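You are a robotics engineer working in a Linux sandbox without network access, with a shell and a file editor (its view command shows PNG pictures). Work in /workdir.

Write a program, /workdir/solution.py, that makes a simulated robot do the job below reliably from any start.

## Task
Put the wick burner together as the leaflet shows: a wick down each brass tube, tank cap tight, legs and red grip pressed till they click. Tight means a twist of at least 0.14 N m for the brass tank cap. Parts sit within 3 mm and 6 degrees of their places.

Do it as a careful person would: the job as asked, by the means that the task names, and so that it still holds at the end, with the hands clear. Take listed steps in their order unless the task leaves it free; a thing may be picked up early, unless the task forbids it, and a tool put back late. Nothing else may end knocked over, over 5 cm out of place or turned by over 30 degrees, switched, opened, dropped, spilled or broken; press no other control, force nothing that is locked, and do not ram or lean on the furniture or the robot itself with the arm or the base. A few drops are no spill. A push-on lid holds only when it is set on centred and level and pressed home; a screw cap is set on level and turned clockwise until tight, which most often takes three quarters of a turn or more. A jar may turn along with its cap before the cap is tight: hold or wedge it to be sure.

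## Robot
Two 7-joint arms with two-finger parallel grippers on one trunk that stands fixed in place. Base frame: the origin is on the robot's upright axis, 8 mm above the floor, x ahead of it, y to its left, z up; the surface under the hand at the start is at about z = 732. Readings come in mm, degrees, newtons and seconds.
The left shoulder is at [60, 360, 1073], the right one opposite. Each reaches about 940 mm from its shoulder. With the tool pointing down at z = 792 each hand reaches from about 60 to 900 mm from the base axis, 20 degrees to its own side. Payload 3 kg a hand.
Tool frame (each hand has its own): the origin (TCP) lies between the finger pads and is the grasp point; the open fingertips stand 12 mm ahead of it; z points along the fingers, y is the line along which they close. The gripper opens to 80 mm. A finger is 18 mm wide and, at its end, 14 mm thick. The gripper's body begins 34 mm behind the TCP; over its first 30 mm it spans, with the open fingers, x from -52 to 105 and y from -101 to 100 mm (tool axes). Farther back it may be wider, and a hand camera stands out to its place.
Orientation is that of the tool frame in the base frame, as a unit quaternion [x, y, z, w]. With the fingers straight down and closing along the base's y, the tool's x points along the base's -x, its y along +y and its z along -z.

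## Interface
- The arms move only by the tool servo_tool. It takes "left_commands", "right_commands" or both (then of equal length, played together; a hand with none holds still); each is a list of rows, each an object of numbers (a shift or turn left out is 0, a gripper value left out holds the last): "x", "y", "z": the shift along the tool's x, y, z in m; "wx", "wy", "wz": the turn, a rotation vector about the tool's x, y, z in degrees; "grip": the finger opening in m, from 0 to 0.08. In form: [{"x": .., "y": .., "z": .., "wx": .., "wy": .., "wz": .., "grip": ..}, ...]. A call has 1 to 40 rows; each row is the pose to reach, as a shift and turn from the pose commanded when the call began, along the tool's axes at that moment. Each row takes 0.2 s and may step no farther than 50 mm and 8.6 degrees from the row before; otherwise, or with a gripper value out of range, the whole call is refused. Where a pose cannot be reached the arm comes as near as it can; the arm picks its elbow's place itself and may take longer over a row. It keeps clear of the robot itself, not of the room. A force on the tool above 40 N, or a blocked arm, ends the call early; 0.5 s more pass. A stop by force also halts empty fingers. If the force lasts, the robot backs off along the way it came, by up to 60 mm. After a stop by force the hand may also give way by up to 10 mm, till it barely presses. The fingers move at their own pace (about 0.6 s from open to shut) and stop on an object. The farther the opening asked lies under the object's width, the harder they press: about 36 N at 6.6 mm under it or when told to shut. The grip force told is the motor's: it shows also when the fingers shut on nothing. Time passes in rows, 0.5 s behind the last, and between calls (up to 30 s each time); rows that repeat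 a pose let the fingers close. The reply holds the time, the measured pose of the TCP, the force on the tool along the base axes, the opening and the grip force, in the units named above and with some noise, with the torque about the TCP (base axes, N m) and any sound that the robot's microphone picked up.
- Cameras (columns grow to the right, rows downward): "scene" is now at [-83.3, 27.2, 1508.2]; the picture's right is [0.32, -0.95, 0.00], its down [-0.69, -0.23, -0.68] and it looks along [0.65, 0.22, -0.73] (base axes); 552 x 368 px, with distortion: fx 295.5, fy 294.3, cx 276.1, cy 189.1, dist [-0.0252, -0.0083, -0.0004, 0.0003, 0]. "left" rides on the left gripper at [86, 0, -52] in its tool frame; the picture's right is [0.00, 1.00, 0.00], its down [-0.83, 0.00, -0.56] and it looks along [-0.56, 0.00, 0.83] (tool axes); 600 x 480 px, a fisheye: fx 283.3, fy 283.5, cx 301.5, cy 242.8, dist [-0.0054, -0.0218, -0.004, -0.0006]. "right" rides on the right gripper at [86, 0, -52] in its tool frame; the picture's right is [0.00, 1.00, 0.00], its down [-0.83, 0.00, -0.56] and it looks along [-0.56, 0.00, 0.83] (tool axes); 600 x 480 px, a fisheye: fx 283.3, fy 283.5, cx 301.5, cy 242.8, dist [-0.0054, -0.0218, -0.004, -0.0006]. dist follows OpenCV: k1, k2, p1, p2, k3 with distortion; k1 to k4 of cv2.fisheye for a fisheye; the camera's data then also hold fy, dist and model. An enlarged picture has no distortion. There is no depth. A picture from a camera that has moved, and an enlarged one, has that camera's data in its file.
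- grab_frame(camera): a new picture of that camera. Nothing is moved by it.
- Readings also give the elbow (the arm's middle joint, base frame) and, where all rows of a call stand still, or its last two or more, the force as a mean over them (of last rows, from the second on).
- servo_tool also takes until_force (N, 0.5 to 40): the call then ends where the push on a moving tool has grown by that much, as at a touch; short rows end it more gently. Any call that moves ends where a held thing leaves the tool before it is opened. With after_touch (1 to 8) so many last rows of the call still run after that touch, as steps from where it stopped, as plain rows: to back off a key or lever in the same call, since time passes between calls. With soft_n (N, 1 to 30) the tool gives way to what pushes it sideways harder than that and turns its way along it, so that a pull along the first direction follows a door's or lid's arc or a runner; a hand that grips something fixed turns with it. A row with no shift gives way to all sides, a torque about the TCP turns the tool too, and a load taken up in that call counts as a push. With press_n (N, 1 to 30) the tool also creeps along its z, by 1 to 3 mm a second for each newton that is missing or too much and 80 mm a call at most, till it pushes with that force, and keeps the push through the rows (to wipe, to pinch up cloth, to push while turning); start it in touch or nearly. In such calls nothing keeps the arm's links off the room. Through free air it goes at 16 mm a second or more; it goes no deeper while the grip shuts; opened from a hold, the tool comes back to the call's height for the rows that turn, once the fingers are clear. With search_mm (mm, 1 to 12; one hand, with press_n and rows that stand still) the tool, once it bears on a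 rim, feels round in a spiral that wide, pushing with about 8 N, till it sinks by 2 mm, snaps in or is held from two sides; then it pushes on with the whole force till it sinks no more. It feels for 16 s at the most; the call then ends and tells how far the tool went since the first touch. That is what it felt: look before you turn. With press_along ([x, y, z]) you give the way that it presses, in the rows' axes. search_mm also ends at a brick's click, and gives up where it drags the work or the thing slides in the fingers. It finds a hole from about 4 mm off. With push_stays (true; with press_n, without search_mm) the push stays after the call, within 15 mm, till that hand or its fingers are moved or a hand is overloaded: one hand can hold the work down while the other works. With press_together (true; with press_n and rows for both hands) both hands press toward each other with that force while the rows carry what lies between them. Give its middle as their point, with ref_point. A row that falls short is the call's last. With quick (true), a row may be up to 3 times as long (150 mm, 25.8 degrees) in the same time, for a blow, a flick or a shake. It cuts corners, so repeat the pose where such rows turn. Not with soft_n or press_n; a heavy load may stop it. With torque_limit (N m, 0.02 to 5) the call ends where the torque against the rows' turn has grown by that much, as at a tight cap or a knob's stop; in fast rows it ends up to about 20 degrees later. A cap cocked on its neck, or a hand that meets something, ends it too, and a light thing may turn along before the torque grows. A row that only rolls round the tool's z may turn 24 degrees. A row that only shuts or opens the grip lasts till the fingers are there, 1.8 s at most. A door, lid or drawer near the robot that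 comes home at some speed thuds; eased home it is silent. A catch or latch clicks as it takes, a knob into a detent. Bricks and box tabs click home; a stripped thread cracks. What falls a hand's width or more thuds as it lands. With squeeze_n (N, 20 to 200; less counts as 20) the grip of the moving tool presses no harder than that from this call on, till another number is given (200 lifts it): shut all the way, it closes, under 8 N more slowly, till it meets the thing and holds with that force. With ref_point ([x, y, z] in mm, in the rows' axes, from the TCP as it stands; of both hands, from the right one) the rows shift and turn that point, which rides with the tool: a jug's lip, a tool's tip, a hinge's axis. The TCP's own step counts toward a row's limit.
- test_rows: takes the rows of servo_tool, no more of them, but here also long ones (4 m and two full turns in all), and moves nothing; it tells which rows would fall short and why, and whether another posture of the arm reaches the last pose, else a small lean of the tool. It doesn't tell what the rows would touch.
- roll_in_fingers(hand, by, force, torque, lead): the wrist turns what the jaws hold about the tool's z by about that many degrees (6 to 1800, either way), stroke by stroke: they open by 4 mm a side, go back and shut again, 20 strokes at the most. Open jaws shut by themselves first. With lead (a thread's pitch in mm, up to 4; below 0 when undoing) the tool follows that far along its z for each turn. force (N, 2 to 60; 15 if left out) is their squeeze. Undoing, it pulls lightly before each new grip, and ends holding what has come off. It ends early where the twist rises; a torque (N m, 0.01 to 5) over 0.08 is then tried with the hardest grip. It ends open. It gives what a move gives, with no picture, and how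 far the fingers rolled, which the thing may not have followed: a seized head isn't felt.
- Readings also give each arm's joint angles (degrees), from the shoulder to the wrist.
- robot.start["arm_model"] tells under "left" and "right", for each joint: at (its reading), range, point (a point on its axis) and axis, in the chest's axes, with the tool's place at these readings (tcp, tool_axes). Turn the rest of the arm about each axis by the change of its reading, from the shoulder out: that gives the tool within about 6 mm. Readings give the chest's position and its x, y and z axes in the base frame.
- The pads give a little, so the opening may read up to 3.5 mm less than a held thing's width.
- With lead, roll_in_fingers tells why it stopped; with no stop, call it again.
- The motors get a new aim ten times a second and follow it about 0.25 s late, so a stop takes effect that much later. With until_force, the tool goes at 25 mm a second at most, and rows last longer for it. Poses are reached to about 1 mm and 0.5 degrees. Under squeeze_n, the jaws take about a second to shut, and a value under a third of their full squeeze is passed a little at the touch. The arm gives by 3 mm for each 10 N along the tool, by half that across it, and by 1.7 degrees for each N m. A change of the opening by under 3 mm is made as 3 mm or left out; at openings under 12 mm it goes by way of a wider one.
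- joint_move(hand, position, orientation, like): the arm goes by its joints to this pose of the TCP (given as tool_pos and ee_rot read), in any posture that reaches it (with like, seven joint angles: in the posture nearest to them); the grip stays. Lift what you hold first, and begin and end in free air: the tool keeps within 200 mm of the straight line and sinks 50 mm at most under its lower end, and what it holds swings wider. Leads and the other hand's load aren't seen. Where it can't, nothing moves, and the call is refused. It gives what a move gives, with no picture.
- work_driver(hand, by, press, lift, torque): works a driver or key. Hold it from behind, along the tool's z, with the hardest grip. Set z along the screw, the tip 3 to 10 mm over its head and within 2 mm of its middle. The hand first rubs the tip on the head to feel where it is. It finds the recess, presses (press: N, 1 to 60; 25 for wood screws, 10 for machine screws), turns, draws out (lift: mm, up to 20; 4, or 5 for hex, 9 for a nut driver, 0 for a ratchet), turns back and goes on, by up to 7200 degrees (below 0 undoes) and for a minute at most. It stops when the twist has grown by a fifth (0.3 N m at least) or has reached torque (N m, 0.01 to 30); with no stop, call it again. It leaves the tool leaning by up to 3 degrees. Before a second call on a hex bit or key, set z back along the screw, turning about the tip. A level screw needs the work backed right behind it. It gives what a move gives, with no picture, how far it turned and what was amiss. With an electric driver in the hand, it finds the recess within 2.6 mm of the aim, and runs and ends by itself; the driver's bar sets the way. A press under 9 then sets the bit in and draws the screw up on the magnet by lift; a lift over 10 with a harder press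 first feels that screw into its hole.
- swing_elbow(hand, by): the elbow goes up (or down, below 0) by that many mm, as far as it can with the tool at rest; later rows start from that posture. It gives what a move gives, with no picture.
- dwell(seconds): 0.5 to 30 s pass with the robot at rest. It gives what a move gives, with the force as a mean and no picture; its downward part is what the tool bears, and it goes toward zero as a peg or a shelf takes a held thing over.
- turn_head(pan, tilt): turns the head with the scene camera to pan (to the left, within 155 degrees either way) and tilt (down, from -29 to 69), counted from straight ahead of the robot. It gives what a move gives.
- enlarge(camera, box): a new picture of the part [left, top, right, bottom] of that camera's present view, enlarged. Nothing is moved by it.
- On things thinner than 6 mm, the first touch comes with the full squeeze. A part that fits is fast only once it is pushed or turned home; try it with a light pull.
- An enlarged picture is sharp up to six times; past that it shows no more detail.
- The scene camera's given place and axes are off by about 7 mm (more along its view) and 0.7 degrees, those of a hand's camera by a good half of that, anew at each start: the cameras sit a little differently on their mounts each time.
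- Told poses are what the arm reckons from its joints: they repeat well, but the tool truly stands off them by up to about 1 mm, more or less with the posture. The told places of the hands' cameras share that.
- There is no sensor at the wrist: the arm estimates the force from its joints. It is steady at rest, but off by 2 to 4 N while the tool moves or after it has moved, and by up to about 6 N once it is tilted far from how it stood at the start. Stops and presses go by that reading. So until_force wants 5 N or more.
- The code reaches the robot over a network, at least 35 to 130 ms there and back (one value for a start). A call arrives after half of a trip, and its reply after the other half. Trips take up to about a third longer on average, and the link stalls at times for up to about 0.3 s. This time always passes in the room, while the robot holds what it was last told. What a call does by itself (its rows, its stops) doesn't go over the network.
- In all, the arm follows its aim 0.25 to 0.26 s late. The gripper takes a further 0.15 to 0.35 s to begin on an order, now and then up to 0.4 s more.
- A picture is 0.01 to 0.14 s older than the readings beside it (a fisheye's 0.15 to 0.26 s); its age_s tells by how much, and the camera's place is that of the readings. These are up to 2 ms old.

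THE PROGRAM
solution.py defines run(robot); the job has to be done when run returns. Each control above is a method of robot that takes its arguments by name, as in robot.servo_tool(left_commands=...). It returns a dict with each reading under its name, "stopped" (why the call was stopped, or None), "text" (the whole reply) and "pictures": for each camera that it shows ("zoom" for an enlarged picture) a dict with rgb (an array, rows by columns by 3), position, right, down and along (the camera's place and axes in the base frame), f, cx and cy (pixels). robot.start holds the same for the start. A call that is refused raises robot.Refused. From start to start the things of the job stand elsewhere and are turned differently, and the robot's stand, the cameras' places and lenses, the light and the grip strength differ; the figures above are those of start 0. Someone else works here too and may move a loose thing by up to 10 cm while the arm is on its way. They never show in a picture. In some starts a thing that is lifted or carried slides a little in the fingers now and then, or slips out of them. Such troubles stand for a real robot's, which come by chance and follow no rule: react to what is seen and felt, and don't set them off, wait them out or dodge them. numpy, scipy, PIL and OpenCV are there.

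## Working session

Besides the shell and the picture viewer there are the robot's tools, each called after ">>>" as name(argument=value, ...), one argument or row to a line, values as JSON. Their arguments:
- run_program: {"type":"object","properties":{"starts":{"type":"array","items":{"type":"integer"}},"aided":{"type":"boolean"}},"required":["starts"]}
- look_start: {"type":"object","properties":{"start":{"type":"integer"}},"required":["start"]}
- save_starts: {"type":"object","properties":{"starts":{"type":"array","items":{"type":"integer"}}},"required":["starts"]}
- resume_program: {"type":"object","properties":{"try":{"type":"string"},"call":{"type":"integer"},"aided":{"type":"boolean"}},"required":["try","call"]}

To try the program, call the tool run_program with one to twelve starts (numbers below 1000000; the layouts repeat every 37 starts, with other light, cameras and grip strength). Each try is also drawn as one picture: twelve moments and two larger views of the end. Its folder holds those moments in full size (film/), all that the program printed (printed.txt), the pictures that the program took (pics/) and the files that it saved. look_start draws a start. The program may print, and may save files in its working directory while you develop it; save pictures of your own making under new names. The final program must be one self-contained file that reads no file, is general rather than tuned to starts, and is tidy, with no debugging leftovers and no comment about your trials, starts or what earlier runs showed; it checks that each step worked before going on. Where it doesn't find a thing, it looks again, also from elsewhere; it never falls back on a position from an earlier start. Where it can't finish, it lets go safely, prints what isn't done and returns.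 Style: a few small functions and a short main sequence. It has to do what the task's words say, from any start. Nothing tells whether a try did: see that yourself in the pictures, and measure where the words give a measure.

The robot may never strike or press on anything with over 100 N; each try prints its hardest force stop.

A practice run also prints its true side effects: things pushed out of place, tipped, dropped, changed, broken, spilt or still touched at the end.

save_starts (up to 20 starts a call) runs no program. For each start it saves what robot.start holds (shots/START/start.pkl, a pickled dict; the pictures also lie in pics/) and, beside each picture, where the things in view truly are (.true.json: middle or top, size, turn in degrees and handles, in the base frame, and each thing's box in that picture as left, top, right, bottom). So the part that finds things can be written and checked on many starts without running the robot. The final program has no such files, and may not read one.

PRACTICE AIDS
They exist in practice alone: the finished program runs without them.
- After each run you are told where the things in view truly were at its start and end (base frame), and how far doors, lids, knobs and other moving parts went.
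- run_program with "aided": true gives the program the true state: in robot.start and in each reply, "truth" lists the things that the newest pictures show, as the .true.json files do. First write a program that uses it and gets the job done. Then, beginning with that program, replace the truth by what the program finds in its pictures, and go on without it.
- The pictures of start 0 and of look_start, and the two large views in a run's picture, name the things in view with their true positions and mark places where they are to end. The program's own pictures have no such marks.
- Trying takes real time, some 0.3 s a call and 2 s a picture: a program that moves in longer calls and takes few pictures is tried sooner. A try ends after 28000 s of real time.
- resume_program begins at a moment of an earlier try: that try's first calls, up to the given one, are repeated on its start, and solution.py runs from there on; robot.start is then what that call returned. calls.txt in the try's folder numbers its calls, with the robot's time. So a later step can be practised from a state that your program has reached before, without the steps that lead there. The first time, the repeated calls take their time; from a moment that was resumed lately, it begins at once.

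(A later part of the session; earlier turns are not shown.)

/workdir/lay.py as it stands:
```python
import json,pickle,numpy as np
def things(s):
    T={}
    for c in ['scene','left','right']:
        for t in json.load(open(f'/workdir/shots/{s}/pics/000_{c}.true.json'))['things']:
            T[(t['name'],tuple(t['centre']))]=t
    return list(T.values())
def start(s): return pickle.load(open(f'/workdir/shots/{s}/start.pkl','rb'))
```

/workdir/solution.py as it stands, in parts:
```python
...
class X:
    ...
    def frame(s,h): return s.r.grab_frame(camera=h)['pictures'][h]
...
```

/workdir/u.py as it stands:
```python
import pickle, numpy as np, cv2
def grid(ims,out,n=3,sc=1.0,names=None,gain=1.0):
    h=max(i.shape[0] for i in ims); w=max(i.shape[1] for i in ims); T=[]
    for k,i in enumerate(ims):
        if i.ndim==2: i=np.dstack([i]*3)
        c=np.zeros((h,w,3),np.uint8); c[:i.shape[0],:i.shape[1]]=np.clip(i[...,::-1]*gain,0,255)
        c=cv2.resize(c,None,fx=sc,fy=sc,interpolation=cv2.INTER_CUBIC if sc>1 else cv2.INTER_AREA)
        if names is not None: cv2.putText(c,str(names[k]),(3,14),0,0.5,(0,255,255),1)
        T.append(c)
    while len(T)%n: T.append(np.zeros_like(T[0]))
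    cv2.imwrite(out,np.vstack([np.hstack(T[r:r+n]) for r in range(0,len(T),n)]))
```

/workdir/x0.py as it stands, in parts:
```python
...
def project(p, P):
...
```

```bash
mkdir -p /workdir/src && cd /workdir
cat > src/a_base.py <<'E'
"""Assembles the wick burner with two arms, guided by the hand cameras.

Lengths are in mm and angles in degrees; a pose is a 4 x 4 matrix.
"""
import itertools

import cv2
import numpy as np
from numpy.linalg import inv, norm
from scipy.spatial.transform import Rotation

UP = np.array([0.0, 0.0, 1.0])


class Failed(Exception):
    """A step did not work out."""


# ---------------------------------------------------------------- geometry

def pose(position=(0, 0, 0), turn=(0, 0, 0)):
    result = np.eye(4)
    result[:3, :3] = cv2.Rodrigues(np.radians(turn, dtype=float))[0]
    result[:3, 3] = position
    return result


def spin(angle):
    return pose(turn=(0, 0, angle))


def raised(frame, height):
    return pose(height * UP) @ frame


def turn_of(frame):
    return Rotation.from_matrix(frame[:3, :3]).as_rotvec(degrees=True)


def apply(frame, points):
    return np.asarray(points) @ frame[:3, :3].T + frame[:3, 3]


def polar(radius, angle, height=0.0):
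    angle = np.radians(angle)
    return np.stack(np.broadcast_arrays(radius * np.cos(angle), radius * np.sin(angle), height), -1)


def bearing(vector):
    return np.degrees(np.arctan2(vector[1], vector[0]))


def unit(vectors):
    return vectors / (norm(vectors, axis=-1, keepdims=True) + 1e-9)


def hand_pose(position, heading, tilt):
    """Fingers down, the camera facing along the heading; a tilt above 0 lifts the camera."""
    return pose(position, (0, 0, heading)) @ pose(turn=(0, 180 + tilt, 0))


def camera_pose(picture):
    axes = np.transpose([picture["right"], picture["down"], picture["along"]])
    return pose(picture["position"], turn_of(axes))


E
cat > src/collect.py <<'E'
import pickle
LOG=open('log.txt','w')
def log(*a): print(*a,file=LOG,flush=True)
np.set_printoptions(suppress=True,precision=2,linewidth=200)
class Arm:
    def __init__(s, robot, name):
        s.robot, s.name = robot, name
        s.side = 1 if name == "left" else -1
        s.shoulder = np.array([60.0, 360.0 * s.side, 1073.0])
        s.read(robot.start); s.aim = s.tool
        s.lens = robot.start["pictures"][name]
        s.told = inv(s.tool) @ camera_pose(s.lens)
    def read(s, r):
        s.tool = pose(r[s.name + "_tool_pos"], Rotation.from_quat(r[s.name + "_ee_rot"]).as_rotvec(degrees=True)); s.opening = r[s.name + "_opening"]
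    def spare(s, T):
        x, y, z = apply(inv(T), s.shoulder)
        return 719 - np.hypot(np.hypot(x, y) - 88, z + 207)
    def move(s, T, grip=None):
        d = inv(s.aim) @ T; w = turn_of(d)
        n = int(max(norm(d[:3, 3]) / 45, norm(w) / 8)) + 1
        rows = [dict(zip(("x", "y", "z", "wx", "wy", "wz"), map(float, np.r_[d[:3, 3] / 1000, w] * min(i / n, 1)))) for i in range(1, n + 2)]
        if grip is not None: rows[0]["grip"] = grip / 1000; rows += rows[-1:] * 3
        r = s.robot.servo_tool(**{s.name + "_commands": rows}); s.read(r); s.aim = s.tool
        log(s.name, T[:3, 3], 'err', s.tool[:3, 3] - T[:3, 3], turn_of(s.tool @ inv(T)), 'spare %.0f' % s.spare(T), r[s.name + '_joint angles'], r['stopped'], 'out of reach' in r['text'])
    def shot(s, P, rad):
        q = apply(inv(s.tool @ s.told), P); f = s.lens['f']
        c = np.array([s.lens['cx'], s.lens['cy']]) + f * unit(q[:2]) * np.arctan2(norm(q[:2]), q[2]); half = max(48, f * np.arctan(rad / norm(q)))
        box = np.clip(np.r_[c - half, c + half], 0, [600, 480] * 2).astype(int).tolist()
        p = s.robot.enlarge(camera=s.name, box=box)['pictures']['zoom']
        return dict(p, hand=s.name, told=s.told, tool=s.tool, opening=s.opening)
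def run(robot):
    A = [Arm(robot, n) for n in ('left', 'right')]; D = []
    t = [t for t in robot.start['truth'] if 'burner tank' in t['name']][0]; tank = np.r_[t['centre'][:2], 760]
    for a in A: a.move(hand_pose(a.shoulder + [360, 110 * a.side, 0], 0, 0), 80)
    D.append(dict(robot.grab_frame(camera='scene')['pictures']['scene'], name='scene'))
    for a in A:
        for y in (-47, 47): D.append(dict(a.shot(apply(a.tool, [0, y, 3]), 24), name='fing'))
        a.move(a.aim, 20); D.append(dict(a.shot(apply(a.tool, [0, 0, 3]), 32), name='fing'))
        for phi, R, dh, rad, dist in [(0, 0, 0, 150, 330), (100, 300, 35, 230, 400), (100, 300, -35, 230, 400)]:
            c = tank + polar(R, a.side * phi + (37 if abs(t['yaw'] + 53) < 12 else 0))
            for tilt in range(10, -50, -10):
                T = hand_pose(c, bearing(c - a.shoulder) + dh, tilt) @ pose(-a.told[:3, 3] - dist * np.array([-.35, 0, .937]))
                if a.spare(T) > 20: break
            a.move(T, 80); D.append(dict(a.shot(c, rad), name='side' if R else 'tank'))
        a.move(hand_pose(a.shoulder + [360, 110 * a.side, 0], 0, 0))
    pickle.dump(D, open('D.pkl', 'wb'))
E
cat src/a_base.py src/collect.py > solution.py; python3 -c "
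from lay import *
print([(s,[t['yaw'] for t in things(s) if 'tank' in t['name']][0]) for s in range(37)]); print({k:v for k,v in start(3)['pictures']['left'].items() if k!='rgb'})"
```

```text
[(0, -50.0), (1, -89.0), (2, -177.0), (3, -94.0), (4, -93.0), (5, -77.0), (6, -98.0), (7, -93.0), (8, -91.0), (9, -88.0), (10, -92.0), (11, -88.0), (12, -83.0), (13, -87.0), (14, 178.0), (15, -174.0), (16, -92.0), (17, -82.0), (18, -102.0), (19, -79.0), (20, -87.0), (21, -89.0), (22, -96.0), (23, -83.0), (24, -103.0), (25, -94.0), (26, -90.0), (27, -79.0), (28, -107.0), (29, -171.0), (30, -170.0), (31, -83.0), (32, -85.0), (33, -89.0), (34, 175.0), (35, -87.0), (36, -103.0)]
{'position': array([ 560.5,  243.5, 1084.8]), 'right': array([-0.e+00,  1.e+00, -5.e-04]), 'down': array([8.271e-01, 3.000e-04, 5.619e-01]), 'along': array([ 5.619e-01, -4.000e-04, -8.271e-01]), 'f': 283.3, 'cx': 301.5, 'cy': 242.8, 'fy': 283.5, 'dist': array([-0.0054, -0.0218, -0.004 , -0.0006]), 'model': 'fisheye', 'age_s': 0.21}
```

>>> run_program(
  starts=[0,2,14,19,20,29],
  aided=true,
)

```text
start 0: the program ran to its end; ended at 35 s after 25 calls; force stops 0; side effects: none; picture: runs/011_start0/film.png
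truly, at the start (base frame, mm): wick burner tank middle [593.0, 255.0, 776.0], turned -50.0 degrees; cotton wick middle [282.0, 533.0, 767.0], turned 37.0 degrees; cotton wick middle [306.0, 552.0, 767.0], turned 37.0 degrees; cotton wick middle [329.0, 570.0, 767.0], turned 37.0 degrees; cotton wick middle [353.0, 588.0, 767.0], turned 37.0 degrees; cotton wick middle [377.0, 606.0, 767.0], turned 37.0 degrees; cotton wick middle [401.0, 624.0, 767.0], turned 37.0 degrees; cotton wick middle [425.0, 643.0, 767.0], turned 37.0 degrees; cotton wick middle [449.0, 661.0, 767.0], turned 37.0 degrees; small pierced sleeve middle [754.0, -27.0, 774.0], turned -143.0 degrees; large pierced sleeve middle [794.0, 117.0, 774.0], turned -143.0 degrees; burner jacket middle [894.0, -9.0, 786.0], turned -153.0 degrees; flame spreader middle [704.0, 29.0, 755.0], turned -143.0 degrees; pan ring middle [462.0, 496.0, 754.0], turned -65.0 degrees; burner leg middle [796.0, -140.0, 819.0], turned -143.0 degrees; burner leg middle [835.0, -110.0, 819.0], turned -143.0 degrees
truly, at the end (base frame, mm): wick burner tank middle [593.0, 255.0, 776.0], turned -50.0 degrees; cotton wick middle [282.0, 533.0, 767.0], turned 37.0 degrees; cotton wick middle [306.0, 552.0, 767.0], turned 37.0 degrees; cotton wick middle [329.0, 570.0, 767.0], turned 37.0 degrees; cotton wick middle [353.0, 588.0, 767.0], turned 37.0 degrees; cotton wick middle [377.0, 606.0, 767.0], turned 37.0 degrees; cotton wick middle [401.0, 624.0, 767.0], turned 37.0 degrees; cotton wick middle [425.0, 643.0, 767.0], turned 37.0 degrees; cotton wick middle [449.0, 661.0, 767.0], turned 37.0 degrees; small pierced sleeve middle [754.0, -27.0, 774.0], turned -143.0 degrees; large pierced sleeve middle [794.0,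 117.0, 774.0], turned -143.0 degrees; burner jacket middle [894.0, -9.0, 786.0], turned -153.0 degrees; flame spreader middle [704.0, 29.0, 755.0], turned -143.0 degrees; pan ring middle [462.0, 496.0, 754.0], turned -65.0 degrees; burner leg middle [796.0, -140.0, 819.0], turned -143.0 degrees; burner leg middle [835.0, -110.0, 819.0], turned -143.0 degrees

start 2: the program ran to its end; ended at 37 s after 25 calls; force stops 0; side effects: none; picture: runs/011_start2/film.png
truly, at the start (base frame, mm): wick burner tank middle [740.0, -202.0, 777.0], turned -177.0 degrees; cotton wick middle [591.0, 218.0, 768.0], turned -1.0 degrees; cotton wick middle [621.0, 218.0, 768.0], turned -1.0 degrees; cotton wick middle [651.0, 217.0, 768.0], turned -1.0 degrees; cotton wick middle [681.0, 217.0, 768.0], turned -1.0 degrees; cotton wick middle [711.0, 217.0, 768.0], turned -1.0 degrees; cotton wick middle [741.0, 216.0, 768.0], turned -1.0 degrees; cotton wick middle [771.0, 216.0, 768.0], turned -1.0 degrees; cotton wick middle [801.0, 215.0, 768.0], turned -1.0 degrees; small pierced sleeve middle [539.0, -554.0, 770.0], turned -15.0 degrees; large pierced sleeve middle [738.0, -426.0, 775.0], turned 179.0 degrees; burner jacket middle [734.0, -576.0, 787.0], turned 179.0 degrees; flame spreader middle [613.0, -439.0, 756.0], turned 179.0 degrees; pan ring middle [763.0, 97.0, 755.0], turned -179.0 degrees; burner leg middle [580.0, -629.0, 820.0], turned 179.0 degrees; burner leg middle [630.0, -629.0, 820.0], turned 179.0 degrees
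truly, at the end (base frame, mm): wick burner tank middle [740.0, -202.0, 777.0], turned -177.0 degrees; cotton wick middle [591.0, 218.0, 768.0], turned -1.0 degrees; cotton wick middle [621.0, 218.0, 768.0], turned -1.0 degrees; cotton wick middle [651.0, 217.0, 768.0], turned -1.0 degrees; cotton wick middle [681.0, 217.0, 768.0], turned -1.0 degrees; cotton wick middle [711.0, 217.0, 768.0], turned -1.0 degrees; cotton wick middle [741.0, 216.0, 768.0], turned -1.0 degrees; cotton wick middle [771.0, 216.0, 768.0], turned -1.0 degrees; cotton wick middle [801.0, 215.0, 768.0], turned -1.0 degrees; small pierced sleeve middle [539.0, -554.0, 770.0], turned -15.0 degrees; large pierced sleeve middle [738.0, -426.0, 775.0], turned 179.0 degrees; burner jacket middle [734.0, -576.0, 787.0], turned 179.0 degrees; flame spreader middle [613.0, -439.0, 756.0], turned 179.0 degrees; pan ring middle [763.0, 97.0, 755.0], turned -179.0 degrees; burner leg middle [580.0, -629.0, 820.0], turned 179.0 degrees; burner leg middle [630.0, -629.0, 820.0], turned 179.0 degrees

start 14: the program ran to its end; ended at 38 s after 25 calls; force stops 0; side effects: none; picture: runs/011_start14/film.png
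truly, at the start (base frame, mm): wick burner tank middle [730.0, -334.0, 781.0], turned 178.0 degrees; cotton wick middle [582.0, 104.0, 772.0], turned -3.0 degrees; cotton wick middle [612.0, 103.0, 772.0], turned -3.0 degrees; cotton wick middle [642.0, 101.0, 772.0], turned -3.0 degrees; cotton wick middle [672.0, 99.0, 772.0], turned -3.0 degrees; cotton wick middle [702.0, 97.0, 772.0], turned -3.0 degrees; cotton wick middle [732.0, 96.0, 772.0], turned -3.0 degrees; cotton wick middle [762.0, 94.0, 772.0], turned -3.0 degrees; cotton wick middle [792.0, 92.0, 772.0], turned -3.0 degrees; small pierced sleeve middle [597.0, -632.0, 779.0], turned 178.0 degrees; large pierced sleeve middle [720.0, -546.0, 779.0], turned 178.0 degrees; burner jacket middle [713.0, -696.0, 791.0], turned 178.0 degrees; flame spreader middle [595.0, -557.0, 760.0], turned 178.0 degrees; pan ring middle [751.0, -70.0, 759.0], turned -163.0 degrees; burner leg middle [557.0, -745.0, 824.0], turned 178.0 degrees; burner leg middle [607.0, -747.0, 824.0], turned 178.0 degrees
truly, at the end (base frame, mm): wick burner tank middle [730.0, -334.0, 781.0], turned 178.0 degrees; cotton wick middle [582.0, 104.0, 772.0], turned -3.0 degrees; cotton wick middle [612.0, 103.0, 772.0], turned -3.0 degrees; cotton wick middle [642.0, 101.0, 772.0], turned -3.0 degrees; cotton wick middle [672.0, 99.0, 772.0], turned -3.0 degrees; cotton wick middle [702.0, 97.0, 772.0], turned -3.0 degrees; cotton wick middle [732.0, 96.0, 772.0], turned -3.0 degrees; cotton wick middle [762.0, 94.0, 772.0], turned -3.0 degrees; cotton wick middle [792.0, 92.0, 772.0], turned -3.0 degrees; small pierced sleeve middle [597.0, -632.0, 779.0], turned 178.0 degrees; large pierced sleeve middle [720.0, -546.0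, 779.0], turned 178.0 degrees; burner jacket middle [713.0, -696.0, 791.0], turned 178.0 degrees; flame spreader middle [595.0, -557.0, 760.0], turned 178.0 degrees; pan ring middle [751.0, -70.0, 759.0], turned -163.0 degrees; burner leg middle [557.0, -745.0, 824.0], turned 178.0 degrees; burner leg middle [607.0, -747.0, 824.0], turned 178.0 degrees

start 19: the program ran to its end; ended at 38 s after 25 calls; force stops 0; side effects: none; picture: runs/011_start19/film.png
truly, at the start (base frame, mm): wick burner tank middle [707.0, -70.0, 793.0], turned -79.0 degrees; cotton wick middle [498.0, 330.0, 784.0], turned 11.0 degrees; cotton wick middle [527.0, 336.0, 784.0], turned 11.0 degrees; cotton wick middle [556.0, 342.0, 784.0], turned 11.0 degrees; cotton wick middle [586.0, 348.0, 784.0], turned 11.0 degrees; cotton wick middle [615.0, 354.0, 784.0], turned 11.0 degrees; cotton wick middle [645.0, 360.0, 784.0], turned 11.0 degrees; cotton wick middle [674.0, 366.0, 784.0], turned 11.0 degrees; cotton wick middle [703.0, 372.0, 784.0], turned 11.0 degrees; small pierced sleeve middle [710.0, -381.0, 791.0], turned -166.0 degrees; large pierced sleeve middle [805.0, -266.0, 791.0], turned -166.0 degrees; burner jacket middle [839.0, -412.0, 803.0], turned -166.0 degrees; flame spreader middle [688.0, -310.0, 772.0], turned -166.0 degrees; pan ring middle [633.0, 188.0, 771.0], turned -169.0 degrees; burner leg middle [703.0, -501.0, 836.0], turned -166.0 degrees; burner leg middle [752.0, -489.0, 836.0], turned -166.0 degrees
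truly, at the end (base frame, mm): wick burner tank middle [707.0, -70.0, 793.0], turned -79.0 degrees; cotton wick middle [498.0, 330.0, 784.0], turned 11.0 degrees; cotton wick middle [527.0, 336.0, 784.0], turned 11.0 degrees; cotton wick middle [556.0, 342.0, 784.0], turned 11.0 degrees; cotton wick middle [586.0, 348.0, 784.0], turned 11.0 degrees; cotton wick middle [615.0, 354.0, 784.0], turned 11.0 degrees; cotton wick middle [645.0, 360.0, 784.0], turned 11.0 degrees; cotton wick middle [674.0, 366.0, 784.0], turned 11.0 degrees; cotton wick middle [703.0, 372.0, 784.0], turned 11.0 degrees; small pierced sleeve middle [710.0, -381.0, 791.0], turned -166.0 degrees; large pierced sleeve middle [805.0, -266.0, 791.0], turned -166.0 degrees; burner jacket middle [839.0, -412.0, 803.0], turned -166.0 degrees; flame spreader middle [688.0, -310.0, 772.0], turned -166.0 degrees; pan ring middle [633.0, 188.0, 771.0], turned -169.0 degrees; burner leg middle [703.0, -501.0, 836.0], turned -166.0 degrees; burner leg middle [752.0, -489.0, 836.0], turned -166.0 degrees

start 20: the program ran to its end; ended at 35 s after 25 calls; force stops 0; side effects: none; picture: runs/011_start20/film.png
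truly, at the start (base frame, mm): wick burner tank middle [711.0, -115.0, 777.0], turned -87.0 degrees; cotton wick middle [553.0, 282.0, 768.0], turned 8.0 degrees; cotton wick middle [583.0, 286.0, 768.0], turned 8.0 degrees; cotton wick middle [613.0, 290.0, 768.0], turned 8.0 degrees; cotton wick middle [642.0, 294.0, 768.0], turned 8.0 degrees; cotton wick middle [672.0, 298.0, 768.0], turned 8.0 degrees; cotton wick middle [702.0, 302.0, 768.0], turned 8.0 degrees; cotton wick middle [732.0, 306.0, 768.0], turned 8.0 degrees; cotton wick middle [761.0, 310.0, 768.0], turned 8.0 degrees; small pierced sleeve middle [649.0, -435.0, 775.0], turned -175.0 degrees; large pierced sleeve middle [760.0, -334.0, 775.0], turned -175.0 degrees; burner jacket middle [772.0, -484.0, 787.0], turned -175.0 degrees; flame spreader middle [637.0, -361.0, 757.0], turned -175.0 degrees; pan ring middle [703.0, 143.0, 755.0], turned 85.0 degrees; burner leg middle [625.0, -553.0, 821.0], turned -175.0 degrees; burner leg middle [674.0, -548.0, 821.0], turned -175.0 degrees
truly, at the end (base frame, mm): wick burner tank middle [711.0, -115.0, 777.0], turned -87.0 degrees; cotton wick middle [553.0, 282.0, 768.0], turned 8.0 degrees; cotton wick middle [583.0, 286.0, 768.0], turned 8.0 degrees; cotton wick middle [613.0, 290.0, 768.0], turned 8.0 degrees; cotton wick middle [642.0, 294.0, 768.0], turned 8.0 degrees; cotton wick middle [672.0, 298.0, 768.0], turned 8.0 degrees; cotton wick middle [702.0, 302.0, 768.0], turned 8.0 degrees; cotton wick middle [732.0, 306.0, 768.0], turned 8.0 degrees; cotton wick middle [761.0, 310.0, 768.0], turned 8.0 degrees; small pierced sleeve middle [649.0, -435.0, 775.0], turned -175.0 degrees; large pierced sleeve middle [760.0, -334.0,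 775.0], turned -175.0 degrees; burner jacket middle [772.0, -484.0, 787.0], turned -175.0 degrees; flame spreader middle [637.0, -361.0, 757.0], turned -175.0 degrees; pan ring middle [703.0, 143.0, 755.0], turned 85.0 degrees; burner leg middle [625.0, -553.0, 821.0], turned -175.0 degrees; burner leg middle [674.0, -548.0, 821.0], turned -175.0 degrees

start 29: the program ran to its end; ended at 38 s after 25 calls; force stops 0; side effects: none; picture: runs/011_start29/film.png
truly, at the start (base frame, mm): wick burner tank middle [752.0, -66.0, 783.0], turned -171.0 degrees; cotton wick middle [523.0, 309.0, 774.0], turned 10.0 degrees; cotton wick middle [553.0, 314.0, 774.0], turned 10.0 degrees; cotton wick middle [582.0, 319.0, 774.0], turned 10.0 degrees; cotton wick middle [612.0, 325.0, 774.0], turned 10.0 degrees; cotton wick middle [641.0, 330.0, 774.0], turned 10.0 degrees; cotton wick middle [671.0, 335.0, 774.0], turned 10.0 degrees; cotton wick middle [700.0, 341.0, 774.0], turned 10.0 degrees; cotton wick middle [730.0, 346.0, 774.0], turned 10.0 degrees; small pierced sleeve middle [688.0, -405.0, 781.0], turned -170.0 degrees; large pierced sleeve middle [790.0, -295.0, 781.0], turned -170.0 degrees; burner jacket middle [815.0, -443.0, 793.0], turned -170.0 degrees; flame spreader middle [670.0, -332.0, 763.0], turned -170.0 degrees; pan ring middle [656.0, 164.0, 761.0], turned -170.0 degrees; burner leg middle [674.0, -525.0, 827.0], turned -170.0 degrees; burner leg middle [723.0, -516.0, 827.0], turned -170.0 degrees
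truly, at the end (base frame, mm): wick burner tank middle [752.0, -66.0, 783.0], turned -171.0 degrees; cotton wick middle [523.0, 309.0, 774.0], turned 10.0 degrees; cotton wick middle [553.0, 314.0, 774.0], turned 10.0 degrees; cotton wick middle [582.0, 319.0, 774.0], turned 10.0 degrees; cotton wick middle [612.0, 325.0, 774.0], turned 10.0 degrees; cotton wick middle [641.0, 330.0, 774.0], turned 10.0 degrees; cotton wick middle [671.0, 335.0, 774.0], turned 10.0 degrees; cotton wick middle [700.0, 341.0, 774.0], turned 10.0 degrees; cotton wick middle [730.0, 346.0, 774.0], turned 10.0 degrees; small pierced sleeve middle [688.0, -405.0, 781.0], turned -170.0 degrees; large pierced sleeve middle [790.0, -295.0, 781.0], turned -170.0 degrees; burner jacket middle [815.0, -443.0, 793.0], turned -170.0 degrees; flame spreader middle [670.0, -332.0, 763.0], turned -170.0 degrees; pan ring middle [656.0, 164.0, 761.0], turned -170.0 degrees; burner leg middle [674.0, -525.0, 827.0], turned -170.0 degrees; burner leg middle [723.0, -516.0, 827.0], turned -170.0 degrees
```

```bash
cd /workdir; ls runs; cat runs/*_start19/log.txt | cut -c1-200
```

```text
003_start0
004_start7
005_start7
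006_start7
007_start7
008_start7
009_start7
010_start7
011_start0
011_start14
011_start19
011_start2
011_start20
011_start29
left [ 420.  470. 1073.] err [-0.1 -0.1  0.2] [0. 0. 0.] spare 364 [-2.9, -31.3, -13.0, 148.4, -7.6, 62.5, -10.6] None False
right [ 420. -470. 1073.] err [-0.9  0.3  0.5] [0. 0. 0.] spare 364 [-2.7, -31.6, -13.2, 148.5, -7.7, 62.6, -10.5] None False
left [ 419.9  469.9 1073.2] err [ 0.  -0.1  0. ] [0. 0. 0.] spare 364 [-2.9, -31.3, -13.0, 148.4, -7.6, 62.5, -10.6] None False
left [ 682.76  -53.89 1016.11] err [-0.76  0.09 -0.41] [0.14 0.08 0.36] spare 42 [26.7, 41.0, 10.7, 66.9, -7.4, 72.8, 3.7] None False
left [ 657.75  226.61 1086.12] err [ 1.85  0.19 -0.92] [-0.27 -0.25 -0.71] spare 118 [11.1, 16.1, -0.3, 93.6, 5.8, 78.5, 30.8] None False
left [ 656.97  223.16 1086.12] err [1.03 0.04 0.08] [-0.02  0.29  0.14] spare 118 [9.2, 16.4, 6.2, 93.0, -7.1, 79.6, -30.5] None False
left [ 420.  470. 1073.] err [-1.4 -1.2  0. ] [ 0.11 -0.34  0.23] spare 364 [-6.8, -31.4, -9.3, 148.8, -5.5, 62.1, -12.0] None False
right [ 419.1 -469.7 1073.5] err [ 0.3 -0.3 -0.1] [0. 0. 0.] spare 364 [-2.7, -31.5, -13.2, 148.4, -7.7, 62.6, -10.5] None False
right [ 720.56  -63.45 1018.73] err [ 0.64  0.15 -0.53] [ 0.23  0.14 -0.06] spare 26 [20.5, 45.0, 6.2, 57.4, -3.9, 87.8, 1.8] None False
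right [ 656.57 -363.78 1087.57] err [-0.17 -0.22  1.53] [-0.2  -0.21 -0.02] spare 132 [1.2, 12.7, 0.2, 97.8, -5.8, 77.8, -31.3] None False
right [ 657.04 -366.44 1087.57] err [ 0.26  0.54 -0.07] [-0.09 -0.09  0.11] spare 132 [2.5, 13.1, -5.2, 97.6, 6.7, 77.9, 30.8] None False
right [ 420. -470. 1073.] err [-0.7 -0.1  0.4] [0.23 0.11 0.11] spare 364 [-1.4, -31.6, -14.5, 148.3, -8.3, 62.8, -10.1] None False
```

```bash
cd /workdir; python3 - <<'E'
from u import *
ims=[];N=[]
for s in (0,14,19,29):
    D=pickle.load(open(f'runs/011_start{s}/D.pkl','rb'))
    for i in (5,6,10,11,12): ims.append(D[i]['rgb']); N.append(f"{s} {D[i]['name']} {D[i]['f']:.0f}")
grid(ims,'v/a.png',5,.62,N)
E
```

```text
(no output)
```

View /workdir/v/a.png

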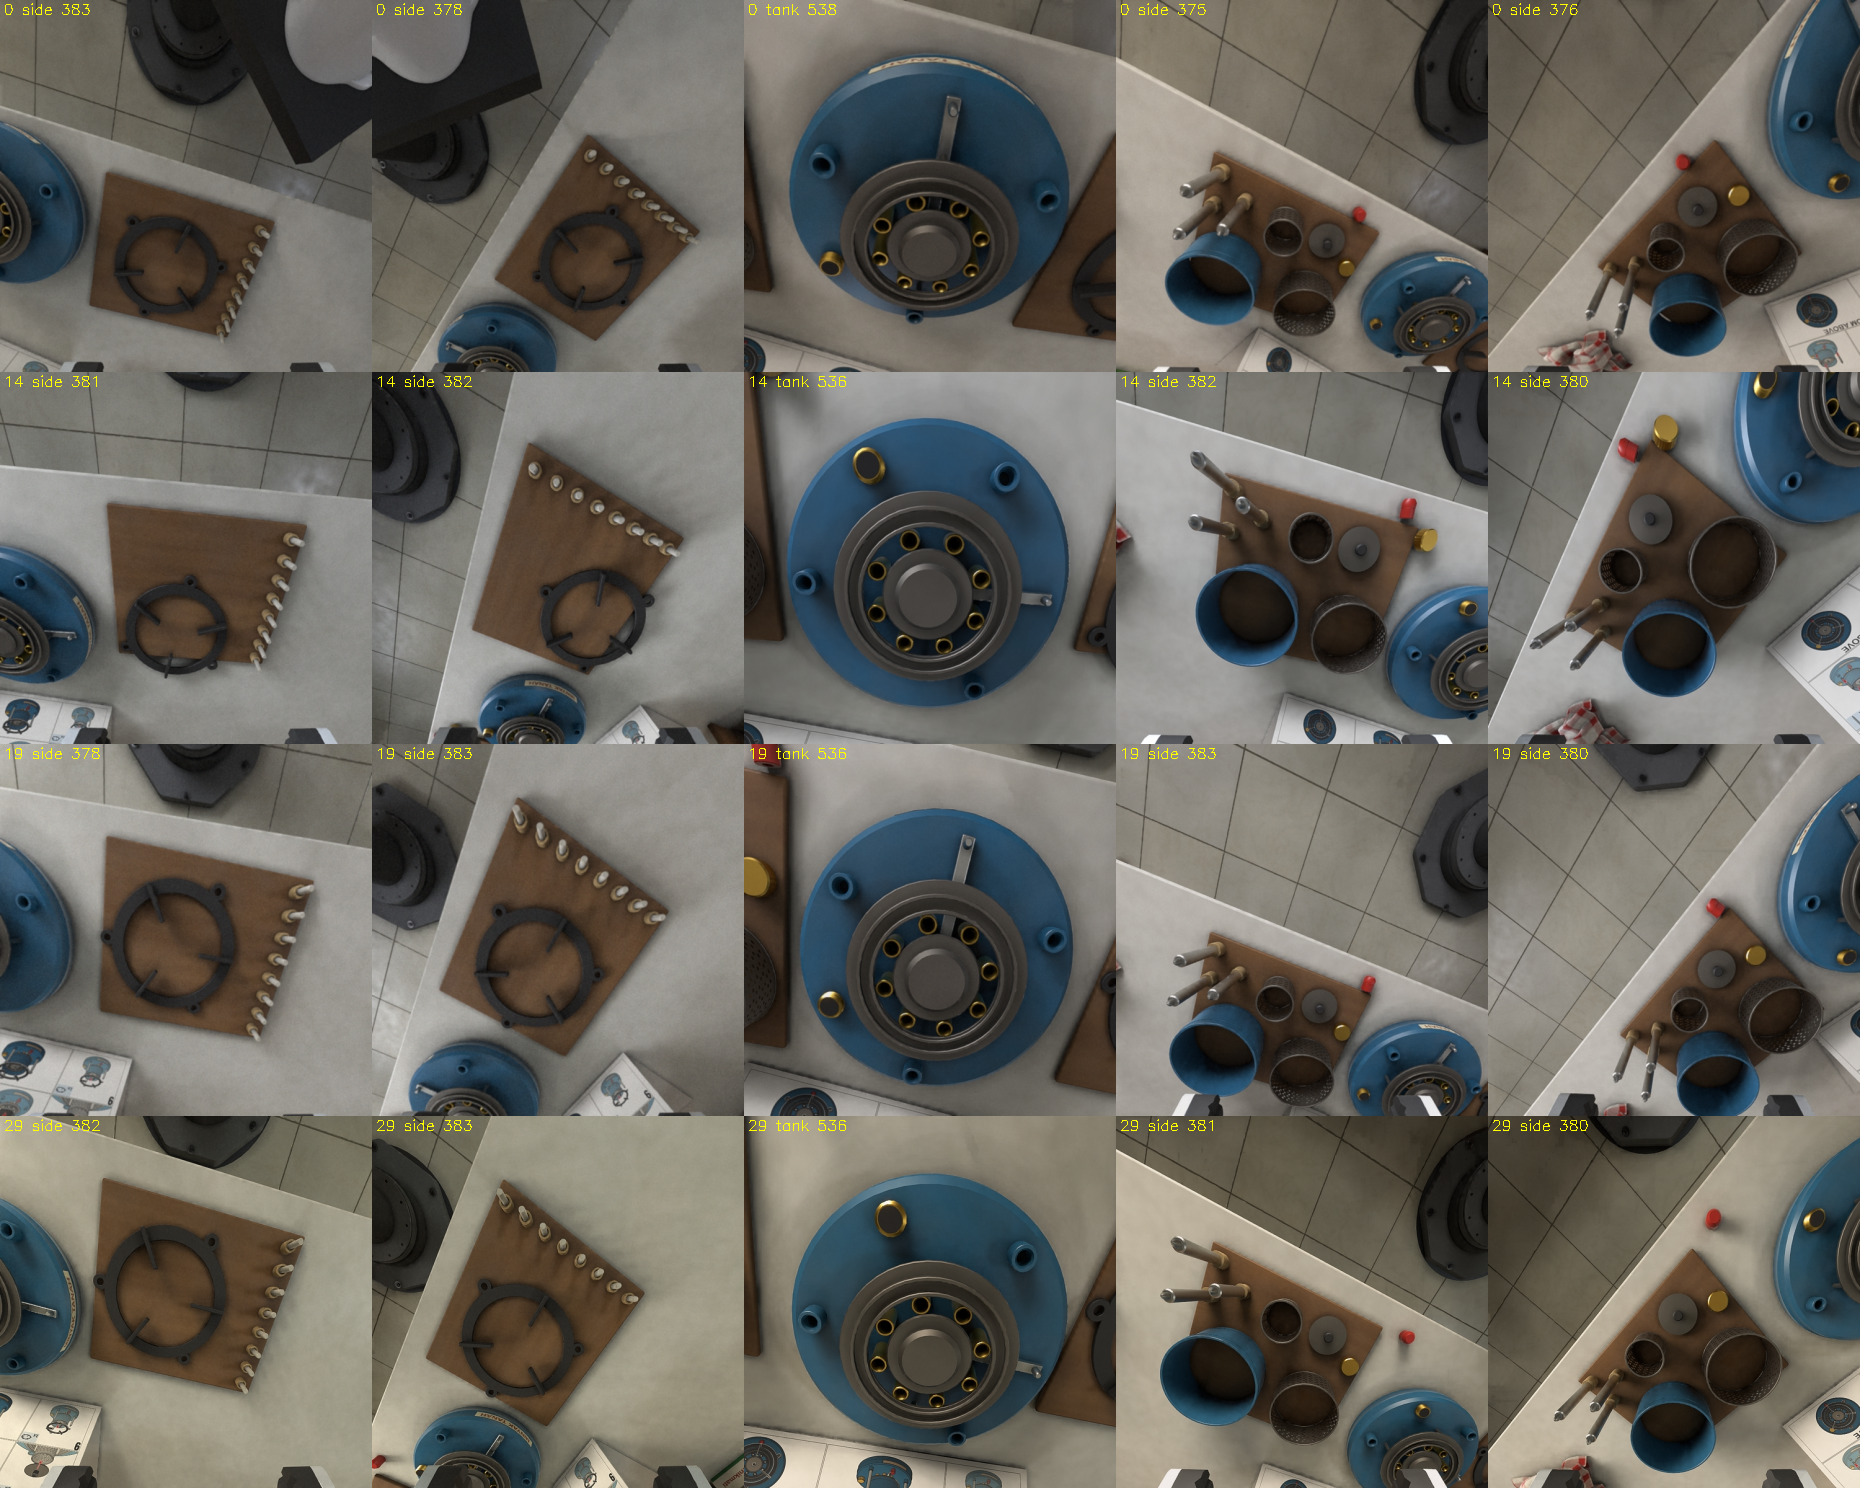

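```bash
cd /workdir; python3 - <<'E'
from u import *
ims=[];N=[]
for s in (0,2,14,19,20):
    D=pickle.load(open(f'runs/011_start{s}/D.pkl','rb'))
    for i in (11,12):
        im=D[i]['rgb']; f=im.astype(float); m=cv2.blur(((f[...,0]>2.3*f[...,1])&(f[...,0]>70)).astype(np.float32),(15,15)); m[480:]=0; v,u=np.unravel_index(m.argmax(),m.shape)
        ims.append(im[v-45:v+75,u-60:u+60]); N.append(f"{s}")
grid(ims,'v/a.png',5,3,N)
E
```

```text
(no output)
```

View /workdir/v/a.png

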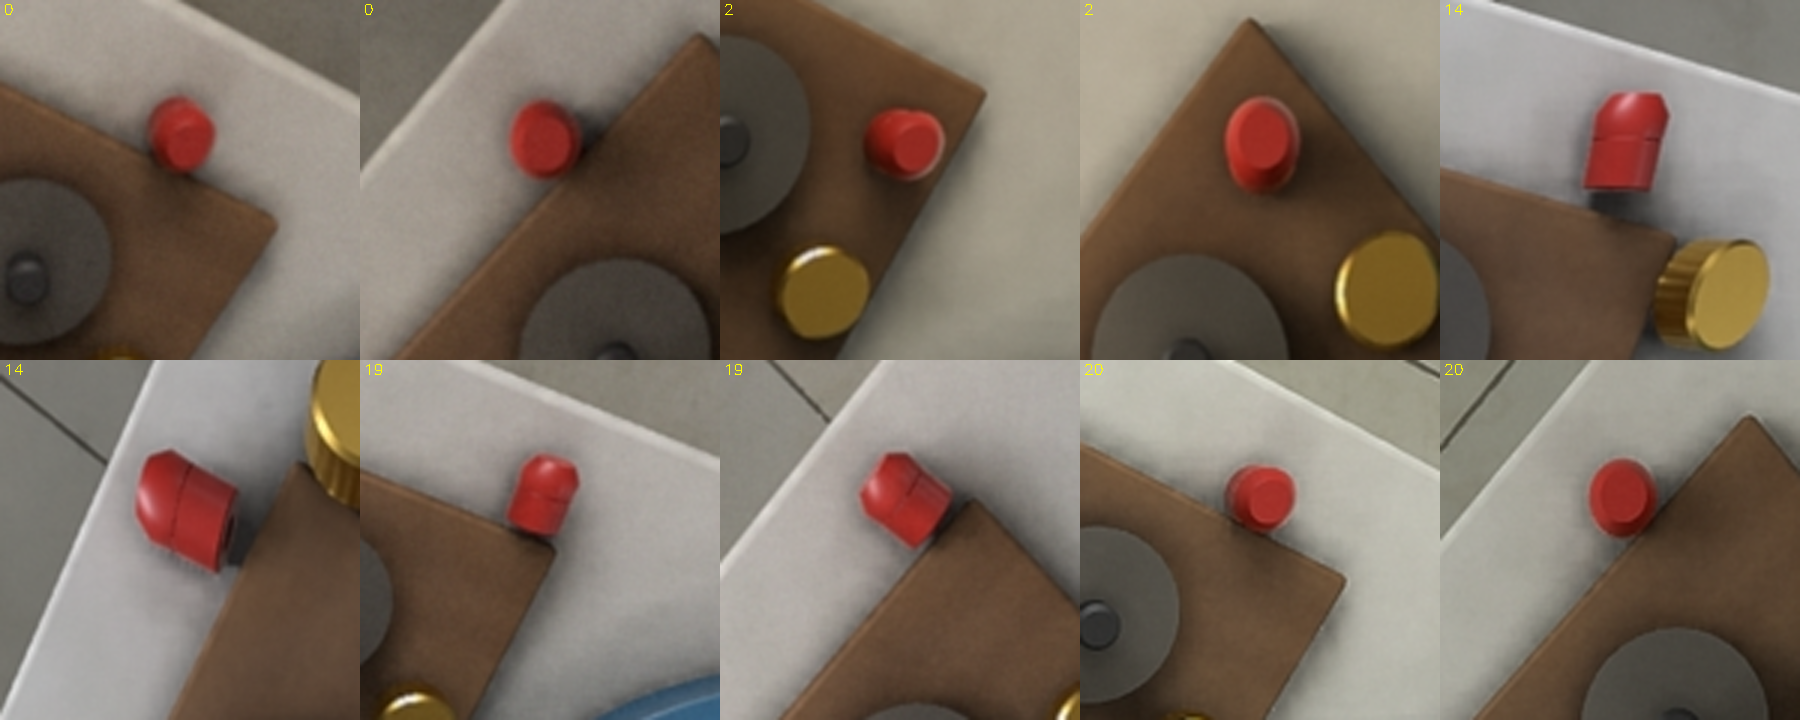

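```bash
cd /workdir; python3 - <<'E'
from lay import *
from u import *
import x0
ims=[];N=[]
for s in range(37):
    T=things(s); t=[t for t in T if 'spreader' in t['name']][0]; c=np.array(t['centre'],float)+[-20,30,-8]
    best=None
    for cam,p in start(s)['pictures'].items():
        if cam=='scene': p=dict(p,model='radial')
        u,v=x0.project(p,c); d=np.linalg.norm(c-p['position'])
        if cam!='scene' and not(40<u<560 and 30<v<310): continue
        if best is None or d<best[0]: best=(d,p,u,v)
    d,p,u,v=best; r=p['f']*85/d
    ims.append(cv2.warpAffine(p['rgb'],np.array([[r/100,0,u-r],[0,r/100,v-r]]),(200,200),flags=cv2.INTER_CUBIC|cv2.WARP_INVERSE_MAP)); N.append(s)
grid(ims,'v/a.png',8,1.1,N,1.3)
E
```

```text
(no output)
```

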